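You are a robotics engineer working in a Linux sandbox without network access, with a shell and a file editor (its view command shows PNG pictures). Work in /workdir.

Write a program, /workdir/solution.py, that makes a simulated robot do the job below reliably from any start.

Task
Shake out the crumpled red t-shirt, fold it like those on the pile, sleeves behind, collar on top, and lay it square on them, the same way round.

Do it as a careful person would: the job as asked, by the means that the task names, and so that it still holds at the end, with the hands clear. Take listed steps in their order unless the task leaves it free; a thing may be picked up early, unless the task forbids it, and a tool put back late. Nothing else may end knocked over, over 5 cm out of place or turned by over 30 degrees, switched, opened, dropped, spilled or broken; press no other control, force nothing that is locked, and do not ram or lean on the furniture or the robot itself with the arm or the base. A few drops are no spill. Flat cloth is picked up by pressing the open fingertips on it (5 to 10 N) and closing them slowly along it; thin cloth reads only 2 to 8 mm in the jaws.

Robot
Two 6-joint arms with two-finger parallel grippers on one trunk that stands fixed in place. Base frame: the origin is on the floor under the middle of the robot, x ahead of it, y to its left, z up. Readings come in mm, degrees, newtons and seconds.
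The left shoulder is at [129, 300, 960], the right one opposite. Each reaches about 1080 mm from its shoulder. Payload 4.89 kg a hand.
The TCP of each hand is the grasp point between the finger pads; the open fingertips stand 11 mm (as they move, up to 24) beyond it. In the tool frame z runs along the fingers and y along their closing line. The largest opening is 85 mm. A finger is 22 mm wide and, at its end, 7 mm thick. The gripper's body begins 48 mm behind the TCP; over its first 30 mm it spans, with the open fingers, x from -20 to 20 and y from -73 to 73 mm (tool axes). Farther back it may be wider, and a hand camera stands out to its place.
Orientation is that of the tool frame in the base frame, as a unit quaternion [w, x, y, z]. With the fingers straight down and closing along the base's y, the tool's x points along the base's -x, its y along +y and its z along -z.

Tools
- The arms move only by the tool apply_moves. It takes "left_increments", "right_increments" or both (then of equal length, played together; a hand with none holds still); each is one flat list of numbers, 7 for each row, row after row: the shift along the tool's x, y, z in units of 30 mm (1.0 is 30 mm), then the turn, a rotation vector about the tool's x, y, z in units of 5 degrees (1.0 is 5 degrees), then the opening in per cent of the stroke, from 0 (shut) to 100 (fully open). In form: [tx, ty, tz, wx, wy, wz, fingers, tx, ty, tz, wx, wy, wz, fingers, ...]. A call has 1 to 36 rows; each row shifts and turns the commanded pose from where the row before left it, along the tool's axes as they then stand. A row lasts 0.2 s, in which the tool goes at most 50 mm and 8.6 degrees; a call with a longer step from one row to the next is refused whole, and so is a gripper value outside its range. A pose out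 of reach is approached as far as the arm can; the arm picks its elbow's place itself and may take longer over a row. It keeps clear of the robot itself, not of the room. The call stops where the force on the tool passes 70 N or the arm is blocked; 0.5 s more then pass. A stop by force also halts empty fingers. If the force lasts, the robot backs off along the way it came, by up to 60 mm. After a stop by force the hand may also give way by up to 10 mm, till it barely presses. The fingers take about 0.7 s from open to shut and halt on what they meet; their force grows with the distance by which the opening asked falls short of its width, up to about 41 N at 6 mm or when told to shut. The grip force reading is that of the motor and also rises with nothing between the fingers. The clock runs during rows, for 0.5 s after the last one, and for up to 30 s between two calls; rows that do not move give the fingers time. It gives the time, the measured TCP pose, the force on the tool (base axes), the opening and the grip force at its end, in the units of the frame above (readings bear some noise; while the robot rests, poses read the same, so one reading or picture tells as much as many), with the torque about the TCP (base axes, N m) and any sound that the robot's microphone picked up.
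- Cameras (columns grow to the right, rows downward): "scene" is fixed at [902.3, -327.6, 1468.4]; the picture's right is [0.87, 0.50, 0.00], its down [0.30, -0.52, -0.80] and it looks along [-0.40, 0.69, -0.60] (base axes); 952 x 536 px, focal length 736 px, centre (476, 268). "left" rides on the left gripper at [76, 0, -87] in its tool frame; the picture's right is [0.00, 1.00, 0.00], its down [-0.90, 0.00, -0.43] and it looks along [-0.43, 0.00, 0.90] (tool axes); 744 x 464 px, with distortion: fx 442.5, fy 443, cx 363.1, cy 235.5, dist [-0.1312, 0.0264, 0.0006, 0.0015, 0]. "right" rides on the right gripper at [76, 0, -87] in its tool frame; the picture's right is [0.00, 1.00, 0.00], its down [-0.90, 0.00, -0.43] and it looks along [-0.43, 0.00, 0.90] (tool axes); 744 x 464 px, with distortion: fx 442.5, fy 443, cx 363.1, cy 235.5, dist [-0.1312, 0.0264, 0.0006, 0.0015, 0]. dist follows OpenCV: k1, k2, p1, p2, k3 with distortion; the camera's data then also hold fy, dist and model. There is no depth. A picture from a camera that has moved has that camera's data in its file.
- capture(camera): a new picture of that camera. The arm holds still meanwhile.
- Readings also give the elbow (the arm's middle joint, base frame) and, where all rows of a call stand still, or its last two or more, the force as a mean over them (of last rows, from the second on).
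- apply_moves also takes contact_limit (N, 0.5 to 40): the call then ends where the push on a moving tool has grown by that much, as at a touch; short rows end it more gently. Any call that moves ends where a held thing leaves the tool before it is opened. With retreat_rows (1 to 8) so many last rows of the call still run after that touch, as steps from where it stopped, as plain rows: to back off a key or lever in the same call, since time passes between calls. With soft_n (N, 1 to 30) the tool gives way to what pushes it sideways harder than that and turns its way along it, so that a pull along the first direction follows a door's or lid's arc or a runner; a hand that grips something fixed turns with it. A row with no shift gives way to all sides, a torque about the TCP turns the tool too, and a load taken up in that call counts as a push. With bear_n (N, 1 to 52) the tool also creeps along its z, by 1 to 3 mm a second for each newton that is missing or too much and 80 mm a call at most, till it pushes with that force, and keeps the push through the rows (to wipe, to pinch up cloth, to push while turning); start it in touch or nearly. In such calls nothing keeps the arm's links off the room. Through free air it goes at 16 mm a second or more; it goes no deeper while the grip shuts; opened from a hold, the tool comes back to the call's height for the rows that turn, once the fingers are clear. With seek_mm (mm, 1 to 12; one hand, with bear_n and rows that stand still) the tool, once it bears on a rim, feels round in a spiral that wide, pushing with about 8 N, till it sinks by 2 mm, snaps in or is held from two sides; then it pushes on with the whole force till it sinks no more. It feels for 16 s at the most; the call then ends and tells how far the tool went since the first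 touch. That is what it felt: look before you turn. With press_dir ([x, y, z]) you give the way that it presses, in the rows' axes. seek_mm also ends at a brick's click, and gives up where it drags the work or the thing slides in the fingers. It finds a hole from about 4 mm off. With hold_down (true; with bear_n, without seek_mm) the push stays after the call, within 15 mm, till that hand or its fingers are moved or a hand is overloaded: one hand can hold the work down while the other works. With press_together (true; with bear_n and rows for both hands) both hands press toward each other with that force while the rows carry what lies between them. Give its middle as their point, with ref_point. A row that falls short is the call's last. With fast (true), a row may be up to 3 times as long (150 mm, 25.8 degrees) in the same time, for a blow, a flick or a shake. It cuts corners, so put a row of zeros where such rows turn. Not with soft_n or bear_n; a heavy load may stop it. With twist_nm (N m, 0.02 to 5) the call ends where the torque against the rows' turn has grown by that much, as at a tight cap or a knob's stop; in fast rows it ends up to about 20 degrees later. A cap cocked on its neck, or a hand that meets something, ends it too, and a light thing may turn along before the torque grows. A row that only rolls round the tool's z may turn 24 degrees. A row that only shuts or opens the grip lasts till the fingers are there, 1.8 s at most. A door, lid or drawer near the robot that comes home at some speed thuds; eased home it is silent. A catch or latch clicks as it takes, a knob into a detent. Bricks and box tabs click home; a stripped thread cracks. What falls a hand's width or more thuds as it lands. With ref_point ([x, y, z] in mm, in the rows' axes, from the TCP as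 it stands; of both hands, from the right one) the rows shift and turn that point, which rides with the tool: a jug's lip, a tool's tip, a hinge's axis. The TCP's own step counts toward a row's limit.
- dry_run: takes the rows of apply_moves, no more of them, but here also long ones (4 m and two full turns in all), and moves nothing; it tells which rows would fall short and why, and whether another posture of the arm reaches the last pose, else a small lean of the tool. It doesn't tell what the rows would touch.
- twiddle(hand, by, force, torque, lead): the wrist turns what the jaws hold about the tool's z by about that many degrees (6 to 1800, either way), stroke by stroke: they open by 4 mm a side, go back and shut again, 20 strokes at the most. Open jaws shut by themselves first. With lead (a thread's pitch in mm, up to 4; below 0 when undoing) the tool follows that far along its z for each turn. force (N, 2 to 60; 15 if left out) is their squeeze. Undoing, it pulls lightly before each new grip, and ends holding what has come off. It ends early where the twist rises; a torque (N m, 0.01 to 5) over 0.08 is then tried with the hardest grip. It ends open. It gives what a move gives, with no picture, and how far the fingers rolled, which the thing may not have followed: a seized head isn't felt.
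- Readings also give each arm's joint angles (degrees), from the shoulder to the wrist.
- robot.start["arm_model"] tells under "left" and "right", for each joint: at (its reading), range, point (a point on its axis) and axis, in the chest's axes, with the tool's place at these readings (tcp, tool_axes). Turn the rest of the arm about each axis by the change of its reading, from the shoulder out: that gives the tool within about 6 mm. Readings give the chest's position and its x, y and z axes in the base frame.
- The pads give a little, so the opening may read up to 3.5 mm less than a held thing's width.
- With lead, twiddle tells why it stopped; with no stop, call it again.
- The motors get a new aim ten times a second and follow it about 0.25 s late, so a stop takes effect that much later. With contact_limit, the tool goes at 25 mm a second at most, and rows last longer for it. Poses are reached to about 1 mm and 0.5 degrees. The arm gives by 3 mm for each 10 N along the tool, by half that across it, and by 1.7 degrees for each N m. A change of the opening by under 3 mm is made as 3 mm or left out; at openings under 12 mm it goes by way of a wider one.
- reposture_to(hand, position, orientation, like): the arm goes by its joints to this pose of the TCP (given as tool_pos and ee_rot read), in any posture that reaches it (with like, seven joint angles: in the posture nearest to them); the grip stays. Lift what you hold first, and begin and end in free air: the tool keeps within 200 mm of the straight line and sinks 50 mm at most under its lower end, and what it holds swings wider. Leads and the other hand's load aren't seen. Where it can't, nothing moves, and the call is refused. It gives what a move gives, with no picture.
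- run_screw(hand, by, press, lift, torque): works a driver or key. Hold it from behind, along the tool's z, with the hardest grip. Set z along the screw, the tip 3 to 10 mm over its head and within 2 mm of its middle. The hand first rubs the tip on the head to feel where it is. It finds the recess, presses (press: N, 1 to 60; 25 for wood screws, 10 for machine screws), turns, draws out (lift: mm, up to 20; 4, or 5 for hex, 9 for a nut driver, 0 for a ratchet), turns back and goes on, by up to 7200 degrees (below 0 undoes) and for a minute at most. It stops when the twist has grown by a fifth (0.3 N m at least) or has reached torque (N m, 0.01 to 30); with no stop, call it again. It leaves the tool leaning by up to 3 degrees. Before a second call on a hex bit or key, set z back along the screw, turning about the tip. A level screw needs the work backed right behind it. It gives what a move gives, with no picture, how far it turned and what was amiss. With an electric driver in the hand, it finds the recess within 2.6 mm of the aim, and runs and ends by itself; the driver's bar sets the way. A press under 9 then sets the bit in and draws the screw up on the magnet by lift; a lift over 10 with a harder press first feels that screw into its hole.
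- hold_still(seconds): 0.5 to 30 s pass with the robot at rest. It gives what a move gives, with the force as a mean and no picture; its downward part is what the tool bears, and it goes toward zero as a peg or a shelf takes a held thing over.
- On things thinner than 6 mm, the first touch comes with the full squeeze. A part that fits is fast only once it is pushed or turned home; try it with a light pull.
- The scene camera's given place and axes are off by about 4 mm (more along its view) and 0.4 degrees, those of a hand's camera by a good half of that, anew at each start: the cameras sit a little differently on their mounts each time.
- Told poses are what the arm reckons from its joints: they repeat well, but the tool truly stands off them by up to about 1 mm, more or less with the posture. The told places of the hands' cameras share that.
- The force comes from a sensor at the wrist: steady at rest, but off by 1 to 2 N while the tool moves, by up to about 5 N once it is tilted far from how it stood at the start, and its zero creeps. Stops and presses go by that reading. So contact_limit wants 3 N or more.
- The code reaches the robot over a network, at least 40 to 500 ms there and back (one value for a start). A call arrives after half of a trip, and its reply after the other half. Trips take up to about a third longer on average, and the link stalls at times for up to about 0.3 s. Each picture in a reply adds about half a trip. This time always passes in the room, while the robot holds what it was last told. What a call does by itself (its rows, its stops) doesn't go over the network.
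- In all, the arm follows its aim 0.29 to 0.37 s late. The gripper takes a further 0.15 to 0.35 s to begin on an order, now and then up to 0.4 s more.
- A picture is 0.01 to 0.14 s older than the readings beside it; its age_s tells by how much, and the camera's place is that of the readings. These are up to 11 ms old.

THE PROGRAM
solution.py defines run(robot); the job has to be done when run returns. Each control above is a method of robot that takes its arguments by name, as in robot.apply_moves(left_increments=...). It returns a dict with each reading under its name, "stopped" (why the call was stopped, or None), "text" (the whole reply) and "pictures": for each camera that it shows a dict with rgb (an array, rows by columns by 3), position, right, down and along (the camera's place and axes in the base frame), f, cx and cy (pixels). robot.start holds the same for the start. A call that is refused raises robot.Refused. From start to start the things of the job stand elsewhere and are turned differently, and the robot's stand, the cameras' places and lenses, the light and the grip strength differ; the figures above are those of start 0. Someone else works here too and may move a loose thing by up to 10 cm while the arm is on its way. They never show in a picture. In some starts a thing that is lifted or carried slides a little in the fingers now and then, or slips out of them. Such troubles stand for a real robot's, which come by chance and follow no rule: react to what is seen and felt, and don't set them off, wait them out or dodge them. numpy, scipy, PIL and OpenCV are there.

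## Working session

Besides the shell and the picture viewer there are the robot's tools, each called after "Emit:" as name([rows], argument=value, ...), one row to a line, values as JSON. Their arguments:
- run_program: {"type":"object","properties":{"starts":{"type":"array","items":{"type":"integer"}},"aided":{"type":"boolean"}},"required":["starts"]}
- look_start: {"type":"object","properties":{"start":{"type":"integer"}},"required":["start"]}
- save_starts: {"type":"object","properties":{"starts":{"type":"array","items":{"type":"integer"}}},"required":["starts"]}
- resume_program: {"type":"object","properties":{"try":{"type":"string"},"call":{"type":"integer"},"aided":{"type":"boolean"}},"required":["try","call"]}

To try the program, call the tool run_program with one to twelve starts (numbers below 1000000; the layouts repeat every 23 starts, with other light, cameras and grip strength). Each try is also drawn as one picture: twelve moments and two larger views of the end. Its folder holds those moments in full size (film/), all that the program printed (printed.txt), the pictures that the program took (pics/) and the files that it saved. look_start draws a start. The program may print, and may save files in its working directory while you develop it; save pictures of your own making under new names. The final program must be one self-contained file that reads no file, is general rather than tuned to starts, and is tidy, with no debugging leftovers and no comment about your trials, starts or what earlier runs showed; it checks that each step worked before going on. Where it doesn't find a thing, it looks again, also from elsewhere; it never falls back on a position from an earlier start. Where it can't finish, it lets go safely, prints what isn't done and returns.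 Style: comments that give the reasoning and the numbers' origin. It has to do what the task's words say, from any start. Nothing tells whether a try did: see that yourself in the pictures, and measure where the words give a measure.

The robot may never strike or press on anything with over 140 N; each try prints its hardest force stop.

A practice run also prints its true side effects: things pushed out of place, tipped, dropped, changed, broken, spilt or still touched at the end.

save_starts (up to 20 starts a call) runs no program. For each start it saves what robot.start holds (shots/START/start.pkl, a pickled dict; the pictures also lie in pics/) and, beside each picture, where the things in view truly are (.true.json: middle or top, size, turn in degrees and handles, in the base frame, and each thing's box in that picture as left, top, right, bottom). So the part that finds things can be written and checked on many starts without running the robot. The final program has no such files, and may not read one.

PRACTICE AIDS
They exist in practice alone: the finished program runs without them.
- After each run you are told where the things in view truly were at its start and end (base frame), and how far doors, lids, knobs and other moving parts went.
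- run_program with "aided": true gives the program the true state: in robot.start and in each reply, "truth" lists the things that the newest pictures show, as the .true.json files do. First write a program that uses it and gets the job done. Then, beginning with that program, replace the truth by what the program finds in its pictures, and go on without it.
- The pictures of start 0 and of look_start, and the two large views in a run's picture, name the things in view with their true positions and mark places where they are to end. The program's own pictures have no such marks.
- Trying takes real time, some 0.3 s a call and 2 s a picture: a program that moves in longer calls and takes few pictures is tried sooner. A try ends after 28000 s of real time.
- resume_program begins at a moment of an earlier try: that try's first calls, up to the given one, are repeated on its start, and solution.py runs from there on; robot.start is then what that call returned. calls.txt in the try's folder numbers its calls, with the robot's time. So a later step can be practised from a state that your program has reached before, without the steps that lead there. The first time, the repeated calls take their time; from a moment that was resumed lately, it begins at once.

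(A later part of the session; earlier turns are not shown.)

```bash
cd /workdir; cat sol/b_vision.py dev/collar.py dev/log.py
```

```text
# ---------------------------------------------------------------------------------------------
# Seeing. Cloth that lies flat is measured on a map of the table, made from the hands' pictures.
# ---------------------------------------------------------------------------------------------

CELL = 2.0
MAP_X, MAP_Y = np.arange(400.0, 1400.0, CELL), np.arange(-700.0, 1000.0, CELL)
MAP = np.stack(np.meshgrid(MAP_X, MAP_Y, indexing="ij"), -1)


def project(picture, points):
    """Pixel coordinates of points of the base frame; far outside for points not in view."""
    axes = np.array([picture[name] for name in ("right", "down", "along")])
    x, y, depth = np.moveaxis((np.asarray(points) - picture["position"]) @ axes.T, -1, 0)
    x, y = x / np.maximum(depth, 1e-3), y / np.maximum(depth, 1e-3)
    r2 = np.minimum(x * x + y * y, 2.0)
    k1, k2, p1, p2, k3 = picture.get("dist", np.zeros(5))
    radial = 1 + r2 * (k1 + r2 * (k2 + r2 * k3))
    u = picture["cx"] + picture["f"] * (x * radial + 2 * p1 * x * y + p2 * (r2 + 2 * x * x))
    v = picture["cy"] + picture.get("fy", picture["f"]) * (y * radial + p1 * (r2 + 2 * y * y) + 2 * p2 * x * y)
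    return np.where((r2 < 2.0)[..., None], np.stack([u, v], -1), -1e4).astype(np.float32)


def colours(picture, points):
    """The picture's colours at a 2-D array of points; black where it shows none."""
    image = cv2.GaussianBlur(np.asarray(picture["rgb"], np.float32), (0, 0), 0.7)
    return cv2.remap(image, project(picture, points), None, cv2.INTER_LINEAR)


def redness(rgb):
    """About 0.5 on the shirts, in light and shade, 0.05 on walls and floor, -0.2 on the table."""
    return (rgb[..., 0] - (rgb[..., 1] + rgb[..., 2]) / 2) / (rgb[..., 0] + 20.0) * 0.85


def is_red(rgb):
    return (redness(rgb) > 0.2) & (rgb[..., 2] > 0.7 * rgb[..., 1])


def is_table(rgb):
    """Blueness is judged against the table's own in this picture: the cameras' casts differ."""
    blueness = (rgb[..., 2] - rgb[..., 0]) / (rgb[..., 2] + rgb[..., 0] + 10.0)
    seen = (rgb.sum(-1) > 0) & ~is_red(rgb)
    own = np.percentile(blueness[seen], 85) if seen.any() else 1.0
    return seen & (blueness > own - 0.085)


def disc(diameter):
    cells = 2 * int(diameter / CELL / 2) + 1
    return cv2.getStructuringElement(cv2.MORPH_ELLIPSE, (cells, cells))


def morph(mask, operation, diameter):
    return cv2.morphologyEx(mask.astype(np.uint8), operation, disc(diameter)).astype(bool)


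def largest(mask):
    labels, count = ndimage.label(mask)
    return labels == 1 + np.bincount(labels.ravel())[1:].argmax() if count else mask


def outline(mask):
    """The border of the mask's largest part in mm, a point every 2 mm, anticlockwise."""
    contour = max(cv2.findContours(mask.astype(np.uint8), cv2.RETR_EXTERNAL, cv2.CHAIN_APPROX_NONE)[0], key=len)
    points = ndimage.gaussian_filter1d(MAP[contour[:, 0, 1], contour[:, 0, 0]], 1.0, axis=0, mode="wrap")
    run = np.r_[0, np.cumsum(np.linalg.norm(np.diff(points, axis=0), axis=1))]
    points = np.stack([np.interp(np.arange(0, run[-1], 2.0), run, column) for column in points.T], -1)
    return points if cv2.contourArea(points.astype(np.float32), True) > 0 else points[::-1]


def lookup(layer, points, order=0):
    cells = np.moveaxis((np.asarray(points)[..., :2] - MAP[0, 0]) / CELL, -1, 0)
    return ndimage.map_coordinates(layer, cells, order=order, mode="nearest")


def map_of(pictures, height):
    """Where the plane at this height shows red, and where bare table. The rest is hidden or beyond.

    A heap's sides spread over the table differently in each picture, so a place counts as red
    only if no picture shows the table there."""
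    points = np.concatenate([MAP, np.full(MAP.shape[:2] + (1,), height)], -1)
    views = [colours(picture, points) for picture in pictures]
    bare = np.any([morph(is_table(view), cv2.MORPH_OPEN, 6) for view in views], 0)
    red = np.any([is_red(view) for view in views], 0) & ~bare
    return morph(morph(red, cv2.MORPH_CLOSE, 6), cv2.MORPH_OPEN, 6), bare


def corners_of(border, span=36.0):
    """The outline's convex corners, sharpest first, as (tip, direction into the cloth, angle)."""
    shift = int(span / 2)
    ahead, behind = np.roll(border, -shift, 0) - border, np.roll(border, shift, 0) - border
    first = np.arctan2(ahead[:, 1], ahead[:, 0])
    angle = (np.arctan2(behind[:, 1], behind[:, 0]) - first) % (2 * np.pi)
    peaks = np.flatnonzero((angle == ndimage.minimum_filter1d(angle, shift, mode="wrap")) & (angle < 2.6))
    return [(border[i], heading(np.degrees(first[i] + angle[i] / 2))[:2], np.degrees(angle[i]))
            for i in peaks[np.argsort(angle[peaks])]]

# The shirt's top edge as (across from its middle, back from the collar's tips), measured on the flat shirt.
TOP_EDGE = np.array([(0, 10), (40, 7), (72, 0), (85, 22), (139, 39), (192, 59), (357, 164)], float)


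def left_of(direction):
    return np.array([-direction[1], direction[0]])


def on_top_edge(middle, up, across):
    return middle + np.multiply.outer(across, left_of(up)) - np.multiply.outer(np.interp(np.abs(across), *TOP_EDGE.T), up)


def find_collar(border, near, expected):
    """The middle between the collar's tips, the way it points, and the misfit in mm."""
    nearest = spatial.cKDTree(border)

    def misfit(pose):
        return nearest.query(on_top_edge(pose[:2], heading(pose[2])[:2], np.arange(-104.0, 105.0, 4.0)))[0].mean()

    poses = []
    for i in np.flatnonzero(np.linalg.norm(border - near, axis=1) < 60):
        up = left_of(unit(border[i - 28] - border[(i + 28) % len(border)]))
        if up @ expected > 0.94:
            poses.append(np.r_[border[i] + 9 * up, np.degrees(np.arctan2(up[1], up[0]))])
    if not poses:
        raise Setback("the collar does not show")
    start = min(poses, key=misfit)
    fit = optimize.minimize(misfit, start, method="Nelder-Mead",
                            options=dict(initial_simplex=start + 3 * np.eye(4, 3), xatol=0.3, fatol=0.02))
    return fit.x[:2], heading(fit.x[2])[:2], fit.fun

import time, traceback, builtins
LOG = open("log.txt", "w"); T0 = time.time()
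def note(*a):
    LOG.write(" ".join(np.array2string(v.round(), separator=",", max_line_width=999).replace(" ", "").replace(".", "").replace("\n", "") if isinstance(v, np.ndarray) else str(v) for v in a) + "\n"); LOG.flush()
class Logged:
    def __init__(s, robot):
        s.robot, s.start, s.Refused, s.n, s.truth = robot, robot.start, robot.Refused, 0, None
        s.keep(robot.start)
    def keep(s, r):
        for t in r.get("truth") or []:
            if t["name"] == "red t-shirt": s.truth = t; return True
    def who(s):
        return "/".join(f.name for f in traceback.extract_stack() if f.filename.endswith("solution.py") and f.name not in ("who", "show", "apply_moves", "hold_still", "play", "move", "shift", "run", "<module>", "capture", "picture", "<listcomp>", "do"))
    def show(s, r, n):
        s.n += 1
        extra = [l for l in r["text"].split("\n") if l and not any(k in l for k in ("_pos", "_rot", "_force", "mean force", "torque", "width", "joint angles", "elbow", "chest", "allow a turn")) and not l.startswith("t:")]
        note(f"[{s.n} t={r['t']} r={time.time()-T0:.0f} n={n}]", s.who(), *[v for h in HANDS for v in (h[0].upper(), np.array(r[h + '_tool_pos']), r[h + '_width'], np.array(r[h + '_contact_force']))], r["stopped"] or "", *extra)
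        return r
    def apply_moves(s, **k):
        return s.show(s.robot.apply_moves(**k), len(k.get("left_increments") or k["right_increments"]) // 7)
    def hold_still(s, **k):
        return s.show(s.robot.hold_still(**k), 0)
    def capture(s, **k):
        r = s.robot.capture(**k); s.n += 1
        if s.keep(r): note(f"  {s.n} pic", k["camera"], np.array(s.truth["own_corners"]), np.array(s.truth["neck"]), s.truth.get("lies_open"), s.truth.get("top_z"), np.array(s.truth.get("corners", [0])))
        else: note(f"  {s.n} pic", k["camera"])
        return r
_move = Arms.move
def move(self, *a, **k):
    self.fault = 0
    try: return _move(self, *a, **k)
    finally:
        if self.fault > 0: note("   FAULT", round(self.fault, 1))
Arms.move = move
```

```bash
cd /workdir; cat dev/e7.py
```

```text
TABLE = 740.0
HALF_WIDTH, LENGTH, SLEEVE = 225.0, 672.0, 357.0
DOWN = wish(z=-0.3 * EZ)
ACROSS = wish(y=1.5 * EY, z=-0.3 * EZ)


def looking(azimuth=0.0, tilt=0.0, roll=0.0):
    return 3 * frame(azimuth, tilt, roll)


def fit_line(points):
    vx, vy, x0, y0 = cv2.fitLine(points.astype(np.float32), cv2.DIST_HUBER, 2.0, 0.01, 0.01).ravel().astype(float)
    direction = np.array([vx, vy]) * np.sign((points[-1] - points[0]) @ [vx, vy])
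    return np.array([x0, y0]), direction, np.percentile(abs((points - [x0, y0]) @ [-vy, vx]), 90)


def crossing(mask, origin, direction, reach=750.0):
    run = np.arange(-reach, reach, 1.0)
    inside = run[largest(lookup(mask, origin + np.outer(run, direction)))]
    return (inside[0], inside[-1]) if len(inside) else (0.0, 0.0)


class Job:
    def __init__(self, robot, v):
        self.robot, self.v = robot, v
        self.arms = Arms(robot)
        self.ideal = robot.robot.ideal if type(robot.robot).__name__ == 'Fake' else (lambda *a: 0)

    def clearance(self, balls):
        x, y, z = np.moveaxis(balls, -1, 0)
        over_pile = (abs(x - self.pile[0]) < 186 + BALL_RADII) & (abs(y - self.pile[1]) < 143 + BALL_RADII)
        below = np.where(over_pile, 779.0, np.where(x > self.front - BALL_RADII, TABLE, 0.0))
        gaps = np.minimum(self.wall - y, self.back - x) - 25
        gaps[:, :-2] = np.minimum(gaps, z - below - 5)[:, :-2]
        return (gaps - BALL_RADII).min(1)

    def view(self, **places):
        ways = {}
        for h, p in places.items():
            self.arms.opening[h] = STROKE
            ways[h] = [Way(p if len(p) == 3 else at(p, 1290), looking())]
        self.arms.move(**ways)
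        return [self.arms.picture(h) for h in places]

    def survey(self):
        pictures = self.view(left=(650, 300), right=(630, -200))
        red, bare = map_of(pictures, TABLE)
        top = largest(morph(red | bare, cv2.MORPH_OPEN, 60))
        rows, columns = np.flatnonzero(top.sum(1) > 150), np.flatnonzero(top.sum(0) > 100)
        self.front, self.back, self.wall = MAP_X[rows[0]], MAP_X[rows[-1]], MAP_Y[columns[-1]]
        red, _ = map_of(pictures[1:], 775)
        m = largest(morph(red & (MAP[..., 1] < self.wall - 860), cv2.MORPH_OPEN, 100))
        lo, hi = MAP[m].min(0), MAP[m].max(0)
        self.pile = np.array([lo[0] + 189, (lo[1] + hi[1]) / 2])
        note("room", self.front, self.back, self.wall, self.pile, lo, hi)
        self.arms.clearance = self.clearance

    def pinch(self, spots, opening=42.0, thick=3.3, press=1.3):
        arms, v = self.arms, self.v
        for attempt in range(2):
            ways = {}
            for h, (xy, wishes) in spots.items():
                arms.opening[h] = opening
                ways[h] = [Way(at(xy, TABLE + 80), wishes), Way(at(xy, TABLE + 16), 2 * wishes, 40, level=True)][attempt:]
            arms.move(**ways)
            for h in spots:
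                if not arms.shift({h: np.outer(-3.0 * np.arange(1, 8), EZ)}, contact_limit=4):
                    raise Setback("no touch")
            jaws = np.array([1, 0.7, 0.35, 0]) * opening
            shifts = {}
            for h in spots:
                axes = arms.axes(h)
                note("   pinch", h, arms.tip(h), "z", axes[:, 2] * 100, "x", axes[:, 0] * 100)
                shifts[h] = np.outer(-press - attempt + (tip_reach(opening) - tip_reach(jaws)) * axes[2, 2], EZ)
            arms.shift(shifts, jaws)
            arms.holding |= set(spots)
            spots = {h: spot for h, spot in spots.items() if arms.width(h) < thick}
            if not spots or attempt:
                break
            arms.holding -= set(spots)
            arms.shift({h: [0.1 * EZ, 0.2 * EZ, 1.5 * EZ, 10 * EZ] for h in spots}, [opening * 0.4, opening * 0.8, opening, opening])
            opening += 8
        arms.check_hold()

    def let_go(self, hands, opening=40.0):
        arms = self.arms
        arms.holding -= set(hands)
        shifts = {}
        for h in hands:
            back = -arms.axes(h)[:, 2]
            lift = EZ * abs(arms.axes(h)[2, 1]) * opening / 2
            shifts[h] = [lift / 2, lift, lift + 0.1 * EZ, lift + 25 * back + 3 * EZ, lift + 60 * back + 20 * EZ]
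        arms.shift(shifts, [opening / 2] + [opening] * 4)

    def shake(self, hands, way=-90 * EZ, times=2):
        self.arms.shift({h: [way, way, 0 * way, 0 * way] * times for h in hands})

    def carry(self, path, middle, span, wishes=ACROSS, rise=0.0, **options):
        """path rows: x, z, step"""
        return self.arms.move(**{h: [Way((p[0], middle + SIDE[h] * span / 2, p[1] + SIDE[h] * rise / 2), wishes + (p[3] if len(p) > 3 else 0), p[2]) for p in path] for h in HANDS}, **options)

    def span(self):
        return np.linalg.norm(self.arms.tip("left") - self.arms.tip("right"))

    def tighten(self, longest, force=4, slack=12):
        arms = self.arms
        more = unit(arms.tip("left") - arms.tip("right")) * (longest - self.span()) / 2
        arms.shift({h: np.outer(np.arange(1, 21) / 20, SIDE[h] * more) for h in HANDS}, contact_limit=force)
        note("taut", self.span())
        return self.span() - slack

    def truth(self):
        t = self.robot.truth
        return np.array(t["own_corners"], float), np.array(t["neck"], float)

    def cloth(self, pictures, height=TABLE + 3):
        red, bare = map_of(pictures, height)
        return largest(red & (MAP[..., 1] > self.pile[1] + 158) & (MAP[..., 0] > self.front - 20))

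    def corner(self, h, p, inward):
        close = np.cross(EZ, at(inward, 0))
        close *= np.sign(close @ np.cross(EZ, at(p, 0) - BASE[h]))
        return {h: (p[:2], wish(y=close, z=-0.5 * EZ))}

    def take_first_corner(self):
        oc, _ = self.truth(); c = np.array(self.robot.truth["centre"])
        inward = heading(np.degrees(np.arctan2(*(c - oc[0])[1::-1])) + 51)
        self.pinch(self.corner("left", oc[0] + 17 * inward, inward))

    def take_second_corner(self):
        arms, v = self.arms, self.v
        arms.opening["right"] = STROKE
        top = np.array([760, self.pile[1] + 440, 1600])
        way = unit(at(top - BASE["right"], 0))
        w = wish(z=3 * way, x=-2 * EZ)
        target = top - v["depth"] * EZ
        arms.move(left=[Way(arms.tip("left") + [-20, 0, 150], step=70), Way(top, step=100)], right=[Way(arms.tip("right")), Way(target - 330 * way + 60 * EZ, w)])
        self.shake(["left"], times=1)
        arms.picture("right")
        arms.move(right=[Way(target - 150 * way, w), Way(target + 25 * way, w, 60)])
        arms.shift({"right": [EZ * 0.1, EZ * 0.2]}, [30, 0])
        arms.holding.add("right")
        arms.check_hold()
        span = self.span() - 15
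        for attempt in range(2):
            mid = self.pile[1] + 630 - span / 2
            self.carry([(700, 1380, 80)], mid, span)
            self.shake(HANDS, -70 * EZ, 1)
            self.carry([(610, 1260, 70), (620, 1170, 45), (1020, 810, 45)], mid, span)
            self.let_go(["right"], 50)
            self.ideal(1, mid)
            border = outline(self.cloth(self.view(right=(620, self.pile[1] + 260, 1230))))
            oc, _ = self.truth()
            cs = corners_of(border)
            tip, inward, angle = min(cs, key=lambda c: np.linalg.norm(c[0] - oc[1, :2]))
            note("B", tip, angle, oc[1], "dist", np.linalg.norm(tip - arms.tip("left")[:2]))
            if np.linalg.norm(tip - oc[1, :2]) < 30:
                break
            tip, inward, angle = min([c for c in cs if c[0][0] > 600], key=lambda c: c[0][0])
            self.pinch(self.corner("right", tip + 32 * inward, inward))
            span = self.span()
        else:
            raise Setback("no B")
        self.pinch(self.corner("right", tip + v["bin"] * inward, inward), 50, 3.3, 2.3)

    def pair(self, poses, span, along, x_axis, **options):
        """poses: (middle point, step[, azimuth of the line from the right hand to the left[, lean]])"""
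        ways = {h: [] for h in HANDS}
        for p in poses:
            line = heading(p[2] if len(p) > 2 else along)
            for h in HANDS:
                ways[h].append(Way(np.array(p[0]) + SIDE[h] * span / 2 * line, wish(x=1.5 * x_axis[h] * line) + (p[3] if len(p) > 3 else DOWN), p[1]))
        return self.arms.move(**ways, **options)

    def shake_out(self):
        arms, v = self.arms, self.v
        mid = max(self.pile[1] + 400, 130)
        arms.move(**{h: [Way(arms.tip(h) + [0, 0, 120], step=70), Way((760, mid + SIDE[h] * 180, 1470), ACROSS, 90)] for h in HANDS})
        span = self.tighten(470)
        self.carry([(760, 1470, 40)], mid, span)
        self.shake(HANDS, -v["shake"] * EX)
        z = TABLE + LENGTH + 25
        far = 1000
        while not arms.reaches("right", Way((far + 8, mid - span / 2, z))): far -= 5
        note("throw from", far)
        self.carry([(far, z, 50)], mid, span)
        t = v["throw"]
        rows = [[-t * k, 0, 0] for k in np.arange(1, 8) / 7] + [[-t, 0, 0]] + [[-t / 2, 0, 0], [0, 0, 0], [0, 0, -20], [0, 0, -80], [-20, 0, -150], [-70, 0, -220]]
        arms.shift({h: np.array(rows, float) for h in HANDS})
        arms.picture("scene")
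        self.carry([(v["hemx"] + 130, 900, 60), (v["hemx"], 775, 45)], mid, span)
        arms.picture("scene")
        self.let_go(HANDS)
        self.ideal(6, mid)
        self.mid = mid

    def fold_in_half(self):
        arms, v = self.arms, self.v
        mid = self.mid
        cloth = self.cloth(self.view(left=(660, mid + 200, 1290), right=(640, mid - 200, 1220)))
        cells = MAP[cloth]
        end = cells[abs(cells[:, 1] - mid) < 100, 0].max()
        xs = np.arange(max(self.front + 16, end - 440), end - 320, 2.0)
        seams = np.array([[f(cells[abs(cells[:, 0] - x) < 1.5, 1]) for f in (np.max, np.min)] for x in xs])
        point, up, wobble = fit_line(np.c_[xs, seams.mean(1)])
        border = outline(cloth)
        try:
            neck, up2, error = find_collar(border, np.array([end, mid]), [1, 0])
        except Setback:
            neck, up2, error = np.array([end, mid]), up, 99
        note("body", point, up * 100, wobble, "width", np.percentile(seams[:, 0] - seams[:, 1], [0, 50, 100]), "collar", end, neck, up2 * 100, error)
        up = unit(np.array([end, mid]) - point) if error > 4 else unit(neck - point)
        middle = point + up * (end - v["half"] - point[0]) / up[0]
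        right, left = crossing(cloth, middle, left_of(up))
        if middle[0] < self.front + 30 or not 380 < left - right < 480: raise Setback("half line")
        spots = {"left": middle + (left - v["jin"]) * left_of(up), "right": middle + (right + v["jin"]) * left_of(up)}
        self.pinch({h: (p, wish(x=-1.5 * at(left_of(up), 0), z=-EZ)) for h, p in spots.items()}, v["jop"], 3.3, 2.0)
        span = self.span()
        x_axis = {h: -1 for h in HANDS}
        ridge = v["jop"] / 2
        hang = v["half"] - ridge
        high = TABLE + hang + 110
        self.pair([(at(middle, 870), 50), (at((760, mid), high), 70)], span - 10, 90, x_axis)
        span = self.tighten(span + 70, 3, 8)
        self.pair([(at((760, mid), high), 40)], span, 90, x_axis)
        if v["shake2"]: self.shake(HANDS, -v["shake2"] * EX)
        arms.picture("scene")
        y = max(self.pile[1] + 143 + 15, -85)
        x = 765
        self.pair([(at((x, y + 60), high), 60, 30), (at((x, y), high), 50, 0)], span, 0, x_axis)
        arms.picture("scene")
        top = TABLE + hang + 15
        end = y + hang + 15 + v["drag"]
        lean = wish(z=2 * unit(-1.3 * EY - EZ))
        self.pair([(at((x, y), top), 30), (at((x, end - 150), TABLE + 165), 45), (at((x, end - 45), TABLE + 55), 45, 0, lean), (at((x, end), TABLE + 18), 25, 0, lean)], span, 0, x_axis)
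        self.let_go(HANDS, 30)
        self.packet = np.array([x, end - hang]), np.array([0.0, -1.0])
        self.ideal(5, self.packet)

    def fold_onto_pile(self):
        arms, v = self.arms, self.v
        neck, up = self.packet
        c = neck - 178 * up
        pictures = self.view(left=(650, c[1] + 200, 1270), right=(630, c[1] - 170, 1200))
        cloth = self.cloth(pictures, TABLE + 8)
        border = outline(cloth)
        local = (border - neck) @ np.array([up, left_of(up)]).T
        fold = border[(local[:, 0] < -280) & (abs(local[:, 1]) < 160)]
        point, along, wobble = fit_line(fold)
        up = left_of(along) * np.sign(left_of(along) @ up)
        cells = MAP[cloth]
        seam = np.median([crossing(cloth, point + k * up, left_of(up))[1] for k in range(30, 80, 10)])
        centre = point + (seam - HALF_WIDTH) * left_of(up)
        length = ((cells - centre) @ up)[abs((cells - centre) @ left_of(up)) < 90].max()
        try:
            neck, up2, error = find_collar(border, centre + length * up, up)
        except Setback:
            neck, up2, error = centre + length * up, up, 99
        note("packet", self.packet[0], "fold", centre, up * 100, wobble, "length", length, "collar", neck, up2 * 100, error, "off", (neck - centre) @ left_of(up))
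        if error > 3.5: neck = centre + length * up
        side = 1
        a, b = v["in"]
        x_axis = dict(left=1, right=1)
        spots = {"right": neck + 141 * left_of(up) - a * up, "left": centre + 141 * left_of(up) + b * up}
        self.pinch({h: (p, wish(x=-1.5 * x_axis[h] * at(up, 0), z=-EZ)) for h, p in spots.items()}, v["hop"], v["thick"], v["press2"])
        span = self.span() * 1.02
        a0 = np.degrees(np.arctan2(up[1], up[0])) + 180
        ridge = v["hop"] / 2
        top = 781.0
        x = self.pile[0] - 5 + (b - a) / 2
        fall = 143 + SLEEVE - ridge
        c = (spots["left"] + spots["right"]) / 2
        def spot(t, h): return np.array([x, self.pile[1] + side * (141 - t), top + h])
        turn = 282 - ridge + v["extra"]
        t0 = 282 + turn - fall
        self.pair([(at(c, 880), 40, a0)], span, 180, x_axis)
        arms.picture("scene")
        self.pair([(at(c, top + fall + 50), 60, a0), (spot(t0 - 40, fall + 70), 60, 180)], span, 180, x_axis)
        self.shake(HANDS, v["shake3"] * side * EY)
        arms.picture("scene")
        self.pair([(spot(t0 - 40, fall + 50), 40), (spot(t0 - 40, fall + 45), 40), (spot(t0 - 40, fall + 40), 40), (spot(272, turn + 10), 45)], span, 180, x_axis)
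        arms.picture("right")
        lean = wish(z=2 * unit(-1.3 * side * EY - EZ))
        self.pair([(spot(ridge + 38, 62), 45, 180, lean), (spot(ridge - 7, 26), 25, 180, lean)], span, 180, x_axis)
        for h in HANDS: note("   end", h, "z", arms.axes(h)[:, 2] * 100, "x", arms.axes(h)[:, 0] * 100)
        self.let_go(HANDS, 30)
        py = self.pile[1]
        self.view(left=(700, py + 380, 1150), right=(660, py, 1200))

BASEV = dict(depth=660, shake=90, bin=30, press=1.3, throw=200, hemx=440, half=362, jin=24, jop=48, shake2=50, drag=10, hop=54, thick=4.6, press2=3.0, extra=38, shake3=50)
BASEV["in"] = (82, 35)
VARS = {(867, 195): dict(), (853, 131): dict(throw=260, shake2=0, drag=35, hop=62, hemx=400), (894, 215): dict(throw=150, shake2=80, drag=0, hop=48, press2=4.0, extra=25)}
STAGES = ["survey", "take_first_corner", "take_second_corner", "shake_out", "fold_in_half", "fold_onto_pile"]

def run(robot):
    robot = Logged(robot)
    c = np.array(robot.truth["own_corners"][0][:2])
    job = Job(robot, {**BASEV, **VARS[min(VARS, key=lambda k: np.linalg.norm(k - c))]})
    note(job.v)
    try:
        for stage in STAGES:
            getattr(job, stage)()
    except Exception:
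        note(traceback.format_exc())
        for c in ("scene", "left", "right"): robot.capture(camera=c)
```

```bash
cd /workdir; cat dev/fake.py; cat dev/ff.sh dev/o.py dev/t_heap.py dev/geo.py dev/mont.py; nproc; free -g
```

```text
"""Offline stand-in: kinematic arms, one-layer projective-dynamics cloth without self-collision, crude renderer."""
import numpy as np, cv2, json, pickle, sys, os, time
import scipy.sparse as sp
from scipy.spatial import Delaunay
from scipy.spatial.transform import Rotation
ROOT=os.path.dirname(os.path.dirname(os.path.abspath(__file__)))
sys.path.insert(0,ROOT+'/dev'); import geo
M={}; exec(open(ROOT+'/sol/a_motion.py').read(),M)
HANDS=('left','right')
HALF=np.array(json.load(open(ROOT+'/dev/half.json')),float)   # (across, up) from hem middle round to the back of the neck
def mesh(h=24):
    poly=np.vstack([HALF,(HALF*[-1,1])[-2:0:-1]])
    B=[]
    for a,b in zip(poly,np.roll(poly,-1,0)):
        n=max(1,round(np.linalg.norm(b-a)/h)); B+=[a+(b-a)*k/n for k in range(n)]
    P=poly.astype(np.float32)
    I=[(x+(h/2 if j%2 else 0),y) for j,y in enumerate(np.arange(0,760,h*.866)) for x in np.arange(-20*h,20*h,h)]
    I=[p for p in I if cv2.pointPolygonTest(P,(float(p[0]),float(p[1])),True)>h*.55]
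    U=np.array(B+I); T=Delaunay(U).simplices
    T=np.array([t for t in T if cv2.pointPolygonTest(P,tuple(map(float,U[t].mean(0))),True)>1])
    return U,T
class Cloth:
    h=0.00666
    def __init__(s):
        s.U,s.T=mesh(); n=s.n=len(s.U)
        ed={}
        for t in s.T:
            for k in range(3): ed.setdefault(tuple(sorted((t[k],t[(k+1)%3]))),[]).append(t[(k+2)%3])
        E=np.array(list(ed)); m=len(E)
        s.C=sp.csr_matrix((np.tile([1.,-1.],m),E.ravel(),np.arange(0,2*m+1,2)),(m,n)); s.Ct=s.C.T.tocsr()
        s.L=np.linalg.norm(s.C@s.U,axis=1); s.k=45.
        rows=[]
        K=np.zeros((n,n))
        for (a,b),o in ed.items():
            if len(o)==2:
                ix=[a,b,*o]; w=np.linalg.svd(np.c_[s.U[ix]-s.U[a],np.ones(4)].T)[2][-1]
                K[np.ix_(ix,ix)]+=np.outer(w,w)*0.12
        s.K=K+s.k*(s.Ct@s.C).toarray(); s.Ks=sp.csr_matrix(s.K)
        s.X=np.c_[s.U,np.zeros(n)]; s.V=np.zeros((n,3)); s.pins={}; s.factor(); s.xi=np.zeros((n,3))
    def factor(s):
        s.pw=np.zeros(s.n)
        for ix,_ in s.pins.values(): s.pw[ix]=2000
        s.Ai=np.linalg.inv(np.eye(s.n)+s.K+np.diag(s.pw)).astype(np.float32)
    def step(s,targets,ground):
        h=s.h; X=s.X
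        v=(s.V+[0,0,-9810*h])*(1-h*1.5)*h
        Pn=np.zeros_like(X)
        for k,(ix,_) in s.pins.items(): Pn[ix]=targets[k]-X[ix]
        gap=X[:,2]-ground(X); c=(gap<12)&(gap>-45)&(s.pw==0); gp=np.maximum(gap[c],-2)
        b0=v-s.Ks@X+s.pw[:,None]*Pn; d=v.copy(); d[c,2]=np.maximum(d[c,2],-gp)
        xi=s.xi; xi[~c]=0
        for it in range(10):
            e=s.C@(X+d); l=np.sqrt((e*e).sum(1)+1e-9); e*=(s.k*np.where(l>s.L,s.L,l+.04*(s.L-l))/l)[:,None]
            b=b0+s.Ct@e
            d=(s.Ai@(b+xi).astype(np.float32)).astype(float)
            if c.any():
                q=xi[c]; dc=d[c]
                q[:,2]=np.maximum(0,q[:,2]-1.6*(dc[:,2]+gp))
                q[:,:2]-=2.0*dc[:,:2]; t=np.sqrt((q[:,:2]**2).sum(1))+1e-9
                q[:,:2]*=np.minimum(1,2.5*q[:,2]/t)[:,None]; xi[c]=q
        s.X=X+d; s.V=d/h
class Fake:
    class Refused(Exception): pass
    def __init__(s,i,out,aided=True,slip=0,seed=0,mirror=False,shove=False):
        s.out=out; os.makedirs(out,exist_ok=True); s.rng=np.random.default_rng(seed*1000+i); s.slip=slip; s.aided=aided; s.shove=shove
        for f in os.listdir(out): os.remove(out+'/'+f)
        s.start=pickle.load(open(f'{ROOT}/shots/{i}/start.pkl','rb'))
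        th={}
        for c in ('left','right','scene'):
            for t in json.load(open(f'{ROOT}/shots/{i}/pics/000_{c}.true.json'))['things']: th[t['name'],t['centre'][2]>760]=t
        s.pile=np.array(th.get(('folded red t-shirt',True),{'centre':[851,-333 if i in(14,15,17,20) else -233,769]})['centre'],float); sh=[t for k,t in th.items() if k[0]=='red t-shirt'][0]
        s.ty=(s.pile[1]-167,s.pile[1]+1033); s.r={k:v for k,v in s.start.items() if k not in('pictures','arm_model')}; s.t=0; s.n=0
        s.pose={}; s.op={}
        for h in HANDS:
            w,x,y,z=s.r[h+'_ee_rot']; s.pose[h]=(np.array(s.r[h+'_tool_pos'],float),Rotation.from_quat([x,y,z,w]).as_matrix()); s.op[h]=85.
        s.cam={k:dict(v) for k,v in s.start['pictures'].items()}; s.rel={}; s.rays={}
        for k,p in s.cam.items():
            for a in('position','right','down','along'): p[a]=np.array(p[a],float)
            A=np.array([p['right'],p['down'],p['along']]).T
            H,W=p['rgb'].shape[:2]; uv=np.stack(np.meshgrid(np.arange(W),np.arange(H)),-1).astype(float)
            if 'dist' in p: p['dist']=np.array(p['dist'],float)
            s.rays[k]=(geo.rays(p,uv)@A).astype(np.float32)
            if k in HANDS: q,R=s.pose[k]; s.rel[k]=(R.T@(p['position']-q),R.T@A)
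        c=s.c=Cloth(); s.w={h:0 for h in HANDS}
        # heap: the flat shirt wound round its middle, with the hem corner left flat
        A=np.array(sh['own_corners'][0][:2]); cen=np.array(sh['centre'][:2]); bis=np.arctan2(*(cen-A)[::-1])+np.radians(51)
        sg=-1 if mirror else 1
        u=(c.U-[sg*HALF[1,0],0])*[-sg,1]; a=(u[:,0]+u[:,1])/2**.5; b=(u[:,0]-u[:,1])/2**.5*sg
        tri=lambda x,lo,hi:hi-np.abs((x-lo)%(2*(hi-lo))-(hi-lo))
        r=np.hypot(a,b); q=np.c_[np.where(a<190,a,tri(a,60,190)),tri(b,-190,70)]
        q[:,1]=np.where(a>70,q[:,1],b); dd=q-[125,-60]; rr=np.linalg.norm(dd,axis=1); q=np.where(((rr>105)&(r>75))[:,None],[125,-60]+dd*(105/np.maximum(rr,1))[:,None],q)
        Rz=np.array([[np.cos(bis),-np.sin(bis)],[np.sin(bis),np.cos(bis)]])
        c.X=np.c_[A+(q-[10,0])@Rz.T,742+np.clip(r-80,0,None)*.08]; s.sleep=True; s.warn=set()
        s.corner=[np.linalg.norm(c.U-p,axis=1).argmin() for p in ([sg*HALF[1,0],0],[-sg*HALF[1,0],0],[-sg*400,600],[sg*400,600],HALF[-1])]
        if aided: s.start['truth']=s.truth()
    def ideal(s,stage,mid):
        c=s.c; u,v=c.U.T; c.V[:]=0; z=np.full(c.n,742.)
        tip=s.pose['left'][0]+24*s.pose['left'][1][:,2]
        if stage==1:
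            d=np.array([-.572,.821]); n=np.array([.821,.572]); q=c.U-[215,15]
            c.X=np.c_[tip[0]-np.where(q@n<0,-q@n*.75,q@n*.3),tip[1]-q@d*.9,z]
        if stage==2:
            x=660+672-v; c.X=np.c_[np.minimum(x,1020),mid+u*.97,z]
        if stage==3: c.X=np.c_[np.minimum(890+u,1060),mid+325-v,z]
        if stage==4: c.X=np.c_[773+np.where(abs(u)>143,np.sign(u)*286-u,u),mid+325-v,z+3*(abs(u)<143)]
        if stage==5:
            n,d=mid; l=np.array([-d[1],d[0]]); back=672-v; back=np.where(back>355,710-back,back)
            c.X=np.c_[n-np.outer(back,d)+np.outer(u,l),z+3*(672-v<355)]
        if stage==6: c.X=np.c_[np.maximum(420+v,588),mid+u,z-np.maximum(168-v,0)]
        s.frozen=True
    def truth(s):
        P=s.c.X[s.corner].round().tolist()
        return [dict(name='red t-shirt',centre=s.c.X.mean(0).round().tolist(),own_corners=P[:4],neck=P[4],lies_open=0),dict(name='folded red t-shirt',centre=s.pile.tolist(),yaw=-90,size=[286,372,20])]
    def ground(s,X):
        g=np.where((X[:,0]>590)&(X[:,1]>s.ty[0]),742.,0)
        return np.where((abs(X[:,0]-s.pile[0]+8)<178)&(abs(X[:,1]-s.pile[1])<143),781.,g)
    def sim(s,new,dt):
        c=s.c; n=max(1,round(dt/c.h)); old=dict(s.pose); s.t+=dt
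        for k in range(n):
            if s.sleep and not c.pins or getattr(s,'frozen',0): break
            f=(k+1)/n; tg={}
            for h,(ix,loc) in c.pins.items():
                (p,R),(p2,R2)=old[h],new.get(h,old[h]); tg[h]=(p+loc@R.T)*(1-f)+(p2+loc@R2.T)*f
            c.step(tg,s.ground)
        s.sleep=not c.pins and (s.sleep or np.percentile(abs(c.V),98)<15)
        s.pose.update(new)
    def jaws(s,h,op):
        c=s.c; p,R=s.pose[h]; was=s.op[h]; s.op[h]=op
        if op<s.__dict__.setdefault('top',{}).get(h,85)-1e-6 and op>0.5: return
        if op>0.5:
            s.top[h]=op
            if h in c.pins and op>8: del c.pins[h]; c.factor(); s.sleep=False
        elif was>0.5:
            o=s.top.get(h,85); s.top[h]=0; l=(c.X-p)@R
            onsurf=p[2]+24*R[2,2]<s.ground((p+24*R[:,2])[None])[0]+12
            m=(abs(l[:,0])<(18 if onsurf else 16))&(abs(l[:,1])<max(o/2,16))&(l[:,2]>-45)&(l[:,2]<(45 if onsurf else 30))
            ix=np.flatnonzero(m)
            if not onsurf and len(ix): ix=ix[np.linalg.norm(c.U[ix]-c.U[ix[c.U[ix,0].argmin()]],axis=1)<70]
            if len(ix):
                loc=l[ix].copy(); loc[:,2]=np.minimum(loc[:,2],24)-(np.maximum(o/2-abs(loc[:,1]),0) if onsurf else 0); loc[:,1]=0
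                c.pins[h]=(ix,loc); c.factor(); s.frozen=False
                from scipy.cluster.hierarchy import fclusterdata
                s.w[h]=(4 if onsurf else 2.5)*(fclusterdata(c.U[ix],60,'distance').max() if len(ix)>1 else 1)
    def check(s,h):
        p,R=s.pose[h]; j,sl,b=M['arm_state'](h,p+24*R[:,2],R[None]); j=np.degrees(j[0]); b=b[0]; r=M['BALL_RADII']
        o=HANDS[h=='left']; p2,R2=s.pose[o]; b2=M['arm_state'](o,p2+24*R2[:,2],R2[None])[2][0]
        gap=(np.linalg.norm(b[:,None]-b2,axis=-1)-r[:,None]-r).min()
        for k,v in dict(reach=sl[0]<-1,roll=abs(j[5])>175,sing=abs(j[4])>72,wall=(b[:,1]+r).max()>s.ty[1],arms=gap<10,low=(b[:-2,2]-r[:-2]-s.ground(b[:-2])).min()<-2,tip=p[2]+24*R[2,2]<s.ground((p+24*R[:,2])[None])[0]-7).items():
            if v and (s.n,h,k) not in s.warn: s.warn.add((s.n,h,k)); sys.stderr.write(f'  WARN call {s.n} {h} {k} {(p+24*R[:,2]).round()} j={j.round()} slack={sl[0]:.0f} gap={gap:.0f}\n')
    def read(s,stopped=None):
        for h in HANDS:
            p,R=s.pose[h]; x,y,z,w=Rotation.from_matrix(R).as_quat()
            s.r.update({h+'_ee_rot':[w,x,y,z],h+'_tool_pos':p.round(1).tolist(),h+'_width':s.w[h] if h in s.c.pins else round(s.op[h],1),h+'_contact_force':[0,0,0]})
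        s.r.update(t=round(s.t,1),stopped=stopped,text=''); return dict(s.r)
    def apply_moves(s,fast=False,contact_limit=None,bear_n=None,press_dir=None,**k):
        s.n+=1; rows={h:np.reshape(k[h+'_increments'],(-1,7)) for h in HANDS if h+'_increments' in k}
        n=len(next(iter(rows.values()))); assert all(len(r)==n for r in rows.values()) and 1<=n<=36
        for r in rows.values():
            if (np.linalg.norm(r[:,:3],axis=1)*30>(150 if fast else 50)).any() or (np.linalg.norm(r[:,3:6],axis=1)*5>(25.8 if fast else 8.6)).any() or (r[:,6]<0).any() or (r[:,6]>100).any(): raise s.Refused('row too long')
        stop=None
        for j in range(n):
            new={}
            for h,r in rows.items():
                p,R=s.pose[h]; new[h]=(p+R@r[j,:3]*30,R@Rotation.from_rotvec(r[j,3:6]*5,degrees=True).as_matrix())
            s.sim(new,0.2)
            for h,r in rows.items(): s.jaws(h,r[j,6]*.85); s.check(h)
            for h in list(s.c.pins):
                if s.slip and s.pose[h][0][2]>850 and s.rng.random()<s.slip: del s.c.pins[h]; s.c.factor(); s.sleep=False; stop='slipped'; sys.stderr.write(f'  SLIP {h} call {s.n}\n')
            if contact_limit:
                for h in rows:
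                    p,R=s.pose[h]; tp=p+24*R[:,2]
                    if tp[2]-11*abs(R[2,0])<s.ground(tp[None])[0]+1.5: stop='touch'
                if len(s.c.pins)==2 and len(rows)==2:
                    (a,la),(b,lb)=s.c.pins['left'],s.c.pins['right']
                    if (np.linalg.norm(s.c.X[a][:,None]-s.c.X[b],axis=-1)-np.linalg.norm(s.c.U[a][:,None]-s.c.U[b],axis=-1)).max()>4: stop='touch'
            if stop: break
        s.sim({},0.8); s.snap()
        return s.read(stop)
    def hold_still(s,seconds): s.n+=1; s.sim({},seconds+.3); return s.read()
    def snap(s):
        al=np.array([-.55,.25,-.5]); al/=np.linalg.norm(al); ri=np.cross(al,[0,0,1.]); ri/=np.linalg.norm(ri)
        p=dict(position=np.array([780,100,1050])-al*1900,along=al,right=ri,down=np.cross(al,ri),f=560,cx=230,cy=190)
        im=np.full((380,460,3),200,np.uint8)
        cv2.fillConvexPoly(im,geo.project(p,[[590,s.ty[0],740],[1290,s.ty[0],740],[1290,s.ty[1],740],[590,s.ty[1],740]]).astype(np.int32),(110,150,190))
        s.draw(im,p,True); cv2.putText(im,f'{s.n} t={s.t:.0f}',(3,14),0,.5,(0,0,0),1); geo.save(f'{s.out}/v{s.n:03d}.png',im)
    def draw(s,im,p,arms,skip=None):
        def poly(P,col):
            uv=geo.project(p,P)
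            if (uv>-5000).all() and (abs(uv)<5000).all(): cv2.fillPoly(im,[(uv*16).astype(np.int32)],col,cv2.LINE_AA,4)
        top=[(-178,143)]+[(y-HALF[:,1].max()+174,x) for x,y in HALF if x<=143 and y>300]
        top=top[:1]+[(np.interp(143,HALF[::-1][:5,0],HALF[::-1][:5,1])-HALF[:,1].max()+174,143)]+top[1:]; top+=[(a,-b) for a,b in top[::-1]]
        for z in (742,760,779): poly([[s.pile[0]-5+a,s.pile[1]+b,z] for a,b in top],(190,55,65) if z==779 else (150,40,50))
        X=s.c.X; T=s.c.T; nr=np.cross(X[T[:,1]]-X[T[:,0]],X[T[:,2]]-X[T[:,0]]); nr/=np.linalg.norm(nr,axis=1)[:,None]+1e-9
        cen=X[T].mean(1); items=[]; uv=geo.project(p,X); uc=s.c.U[T].mean(1)
        dist=np.linalg.norm(cen-p['position'],axis=1)-np.where(cen[:,2]<800,uc[:,1]*.03,0); sh=.7+.3*abs(nr[:,2])
        front=((p['position']-cen)*nr).sum(1)>0; neck=np.hypot(uc[:,0],uc[:,1]-HALF[:,1].max())<85
        for k in range(len(T)):
            if (abs(uv[T[k]])<4000).all(): items.append((dist[k],0,(uv[T[k]]*16).astype(np.int32),tuple(float(v)*sh[k]*(.7 if front[k] and neck[k] else 1) for v in (195,55,68))))
        for h in HANDS:
            q,R=s.pose[h]; b=M['arm_state'](h,q+24*R[:,2],R[None])[2][0]; r=M['BALL_RADII']
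            L=list(zip(b[:-2],r[:-2]*.9)) if h!=skip else []
            o=s.op[h]/2+5
            L+=[(q+R@[0,sg*(o+max(0,-z-15)*.5),z],9) for sg in(-1,1) for z in np.arange(-45,16 if o<40 else 6,5)]
            for c,rad in L:
                d=(c-p['position'])@p['along']; u=geo.project(p,c)
                if d>20 and (abs(u)<4000).all(): items.append((np.linalg.norm(c-p['position']),1,(tuple(int(v) for v in u),int(rad*p['f']/d)),(60,60,60) if h=='left' else (90,90,90)))
        for d,kind,g,col in sorted(items,key=lambda i:-i[0]):
            if kind: cv2.circle(im,g[0],g[1],col,-1)
            else: cv2.fillConvexPoly(im,g,col,cv2.LINE_8,4)
    def capture(s,camera):
        s.n+=1; s.sim({},.45); p=dict(s.cam[camera])
        if camera in HANDS:
            q,R=s.pose[camera]; o,A=s.rel[camera]; p['position']=q+R@o; p['right'],p['down'],p['along']=(R@A).T
        d=s.rays[camera]@np.array([p['right'],p['down'],p['along']],np.float32); t=(740-p['position'][2])/np.minimum(d[...,2],-1e-6)
        x=p['position'][0]+t*d[...,0]; y=p['position'][1]+t*d[...,1]
        im=np.full(d.shape[:2]+(3,),(170,172,160),np.uint8); im[(x>590)&(x<1290)&(y>s.ty[0])&(y<s.ty[1])]=(110,150,185)
        s.draw(im,p,True,camera); p['rgb']=im; geo.save(f'{s.out}/{s.n:03d}_{camera}.png',im)
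        json.dump({k:(v.tolist() if hasattr(v,'tolist') else v) for k,v in p.items() if k!='rgb'},open(f'{s.out}/{s.n:03d}_{camera}.json','w'))
        r=dict(stopped=None,text='',pictures={camera:p})
        if s.aided: r['truth']=s.truth()
        return r
if __name__=='__main__':
    opts=dict(a.split('=') for a in sys.argv[1:] if '=' in a); opts={k:eval(v) for k,v in opts.items()}
    src=open(ROOT+'/solution.py').read()
    for i in [a for a in sys.argv[1:] if '=' not in a]:
        t=time.time(); out=f'{ROOT}/out/f{i}'; f=Fake(int(i),out,**opts); os.chdir(out); G={}; exec(compile(src,'solution.py','exec'),G); G['run'](f)
        X=f.c.X; print(f'start {i}: t={f.t:.0f} real={time.time()-t:.0f} x {np.percentile(X[:,0]-f.pile[0],[0,100]).round()} y {np.percentile(X[:,1]-f.pile[1],[0,100]).round()} neck {(X[f.corner[4]]-f.pile).round()}',flush=True)
#!/bin/bash
# usage: ff.sh "starts" options...
S=$1; shift
echo $S | tr ' ' '\n' | xargs -P2 -I{} sh -c "OPENBLAS_NUM_THREADS=1 python3 dev/fake.py {} $* > out/f{}.txt 2>&1"
for s in $S; do echo "== $s"; cat out/f$s.txt; grep -v "^\[\|pic \|^{" out/f$s/log.txt | cut -c1-260; done
import sys; sys.path.insert(0,'dev'); import geo, numpy as np, cv2
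# usage: o.py out res cols  file:x0:x1:y0:y1[:z] ...
out,res,cols=sys.argv[1],float(sys.argv[2]),int(sys.argv[3]); ims=[]
for a in sys.argv[4:]:
    f,*n=a.split(':'); n=list(map(float,n)); z=n[4] if len(n)>4 else 743
    im=geo.ortho(geo.load(f),z,n[1],n[0],n[3],n[2],res).astype(float)
    im=np.clip((im-20)*1.35,0,255).astype(np.uint8)
    im=np.ascontiguousarray(im)
    for x in range(400,1400,50):
        r=int((n[1]-x)/res)
        if 0<=r<im.shape[0]:
            im[r,::8]=(255,255,0)
            if x%100==0: cv2.putText(im,str(x),(0,r-2),0,0.4,(255,255,0),1)
    for y in range(-700,1000,50):
        c=int((n[3]-y)/res)
        if 0<=c<im.shape[1]:
            im[::8,c]=(255,255,0)
            if y%100==0: cv2.putText(im,str(y),(c+1,10),0,0.4,(255,255,0),1)
    cv2.putText(im,f.split('/')[1][4:]+' '+f.split('/')[-1][:-4],(40,im.shape[0]-6),0,0.45,(0,255,255),1)
    ims.append(im)
H=max(i.shape[0] for i in ims); W=max(i.shape[1] for i in ims)
ims=[np.pad(i,((0,H-i.shape[0]),(0,W-i.shape[1]+4),(0,0))) for i in ims]
while len(ims)%cols: ims.append(np.zeros_like(ims[0]))
geo.save(out,np.vstack([np.hstack(ims[i:i+cols]) for i in range(0,len(ims),cols)]))
import sys,glob,json,pickle; sys.path.insert(0,'dev'); import geo
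exec(open('sol/a_motion.py').read()); exec(open('sol/b_vision.py').read())
def left_of(d): return np.array([-d[1],d[0]])
def fit_line(points):
    vx, vy, x0, y0 = cv2.fitLine(points.astype(np.float32), cv2.DIST_HUBER, 2.0, 0.01, 0.01).ravel().astype(float)
    direction = np.array([vx, vy]) * np.sign((points[-1] - points[0]) @ [vx, vy])
    return np.array([x0, y0]), direction, np.percentile(abs((points - [x0, y0]) @ [-vy, vx]), 90)
for r in ['014_start0','014_start1','014_start3','014_start7','014_start8','014_start20','007_start5','007_start9','007_start12']:
    i=int(r.split('start')[1])
    P=[geo.load(f'runs/{r}/pics/{c}.png') for c in ('002_left','003_right')]
    sh=[t for c in ('left','right','scene') for t in json.load(open(f'shots/{i}/pics/000_{c}.true.json'))['things'] if t['name']=='red t-shirt'][0]
    c=np.array(sh['centre'][:2]); A=np.array(sh['own_corners'][0][:2])
    near=np.linalg.norm(MAP-c,axis=-1)<260
    m=largest(map_of(P,743)[0]&near); b=outline(m)
    own=[spatial.cKDTree(outline(largest(map_of([p],743)[0]&near))) for p in P]
    print(r,[np.round(p['position']) for p in P])
    for tip,inw,ang in corners_of(b)[:6]:
        k=np.linalg.norm(b-tip,axis=1).argmin()
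        E=[b[(k+s*np.arange(3,21))%len(b)] for s in (1,-1)]
        (p1,d1,w1),(p2,d2,w2)=map(fit_line,E)
        t=p1+d1*np.linalg.solve(np.c_[d1,-d2],p2-p1)[0]
        a=np.degrees(np.arccos(d1@d2))
        st=[o.query(np.vstack(E))[0].mean() for o in own]
        g=np.array([[t+d1*x+d2*y for x in np.arange(6,38,2)] for y in np.arange(6,38,2)]); g=np.dstack([g,np.full(g.shape[:2],743)])
        V=[np.log(colours(p,g)[...,0]+10) for p in P]
        ro=[np.hypot(*np.gradient(ndimage.gaussian_filter(v,1))).mean()*1000 for v in V]
        sp=[v.std()*100 for v in V]
        shd=[]
        for p in P:
            for e,n in ((E[0],-left_of(d1)),(E[1],left_of(d2))):
                q=np.array([e+n*o for o in (4,6,8,24)]); q=np.dstack([q,np.full(q.shape[:2],741)])
                l=colours(p,q)[...,2].mean(1); shd.append(l[:3].min()/l[3])
        print('  ','A' if np.linalg.norm(t-A)<22 else ' ',(t-A).round(),f'ang {ang:.0f} {a:.0f} wob {w1:.1f} {w2:.1f} blunt {np.linalg.norm(t-tip):.1f} stereo',np.round(st,1),'rough',np.round(ro),np.round(sp,1),'shadow',np.round(shd,2))
import numpy as np, cv2, json, pickle
def load(path):
    p=json.load(open(path.replace('.png','.json')))
    for k in ('position','right','down','along','dist'):
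        if k in p: p[k]=np.array(p[k],float)
    p['rgb']=cv2.imread(path)[:,:,::-1].copy()
    return p
def project(p,P):
    P=np.asarray(P,float)
    d=P-p['position']
    z=d@p['along']; zz=np.where(z>1e-3,z,1e-3)
    x=d@p['right']/zz; y=d@p['down']/zz
    ok=(z>1)
    if 'dist' in p:
        k1,k2,p1,p2,k3=p['dist']; r2=x*x+y*y
        ok&=r2<1.6
        s=1+k1*r2+k2*r2*r2+k3*r2**3
        x,y=x*s+2*p1*x*y+p2*(r2+2*x*x), y*s+p1*(r2+2*y*y)+2*p2*x*y
    u=p['cx']+p['f']*x; v=p['cy']+p.get('fy',p['f'])*y
    return np.stack([np.where(ok,u,-1e4),np.where(ok,v,-1e4)],-1)
def rays(p,uv):
    uv=np.asarray(uv,float); sh=uv.shape[:-1]
    K=np.array([[p['f'],0,p['cx']],[0,p.get('fy',p['f']),p['cy']],[0,0,1.]])
    n=cv2.undistortPointsIter(uv.reshape(-1,1,2),K,p.get('dist',np.zeros(5)),None,None,(3,30,1e-6)).reshape(*sh,2)
    d=n[...,:1]*p['right']+n[...,1:]*p['down']+p['along']
    return d/np.linalg.norm(d,axis=-1,keepdims=True)
def onplane(p,uv,z):
    d=rays(p,uv); t=(z-p['position'][2])/d[...,2]
    return p['position']+d*t[...,None]
def ortho(p,z,x0=1400,x1=450,y0=950,y1=-550,res=1.5):
    xs=np.arange(x0,x1,-res); ys=np.arange(y0,y1,-res)
    X,Y=np.meshgrid(xs,ys,indexing='ij')
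    uv=project(p,np.stack([X,Y,np.full_like(X,z)],-1)).astype(np.float32)
    return cv2.remap(p['rgb'],uv[...,0],uv[...,1],cv2.INTER_LINEAR)
def grid(im,x0=1400,y0=950,res=1.5,step=100):
    im=np.ascontiguousarray(im)
    for x in range(0,2000,step):
        r=int((x0-x)/res)
        if 0<=r<im.shape[0]:
            im[r,::4]=(255,255,0); cv2.putText(im,str(x),(0,r-2),0,0.4,(255,255,0),1)
    for y in range(-1000,1500,step):
        c=int((y0-y)/res)
        if 0<=c<im.shape[1]:
            im[::4,c]=(255,255,0); cv2.putText(im,str(y),(c+1,10),0,0.4,(255,255,0),1)
    return im
def save(n,im): cv2.imwrite(n,np.ascontiguousarray(im[:,:,::-1]))
import sys, cv2, numpy as np, glob, os
# usage: mont.py out cols width files...
out,cols,w=sys.argv[1],int(sys.argv[2]),int(sys.argv[3])
ims=[]
for f in sys.argv[4:]:
    im=cv2.imread(f); h=int(w*464/744)
    s=min(w/im.shape[1],h/im.shape[0])
    im=cv2.resize(im,None,fx=s,fy=s,interpolation=cv2.INTER_AREA if s<1 else cv2.INTER_CUBIC)
    c=np.zeros((h,w,3),np.uint8); c[:im.shape[0],:im.shape[1]]=im[:h,:w]
    cv2.putText(c,os.path.basename(f)[:-4],(3,14),0,0.5,(0,255,255),1)
    ims.append(c)
while len(ims)%cols: ims.append(np.zeros_like(ims[0]))
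cv2.imwrite(out,np.vstack([np.hstack(ims[i:i+cols]) for i in range(0,len(ims),cols)]))
2
               total        used        free      shared  buff/cache   available
Mem:               3           0           3           0           0           3
Swap:              0           0           0
```

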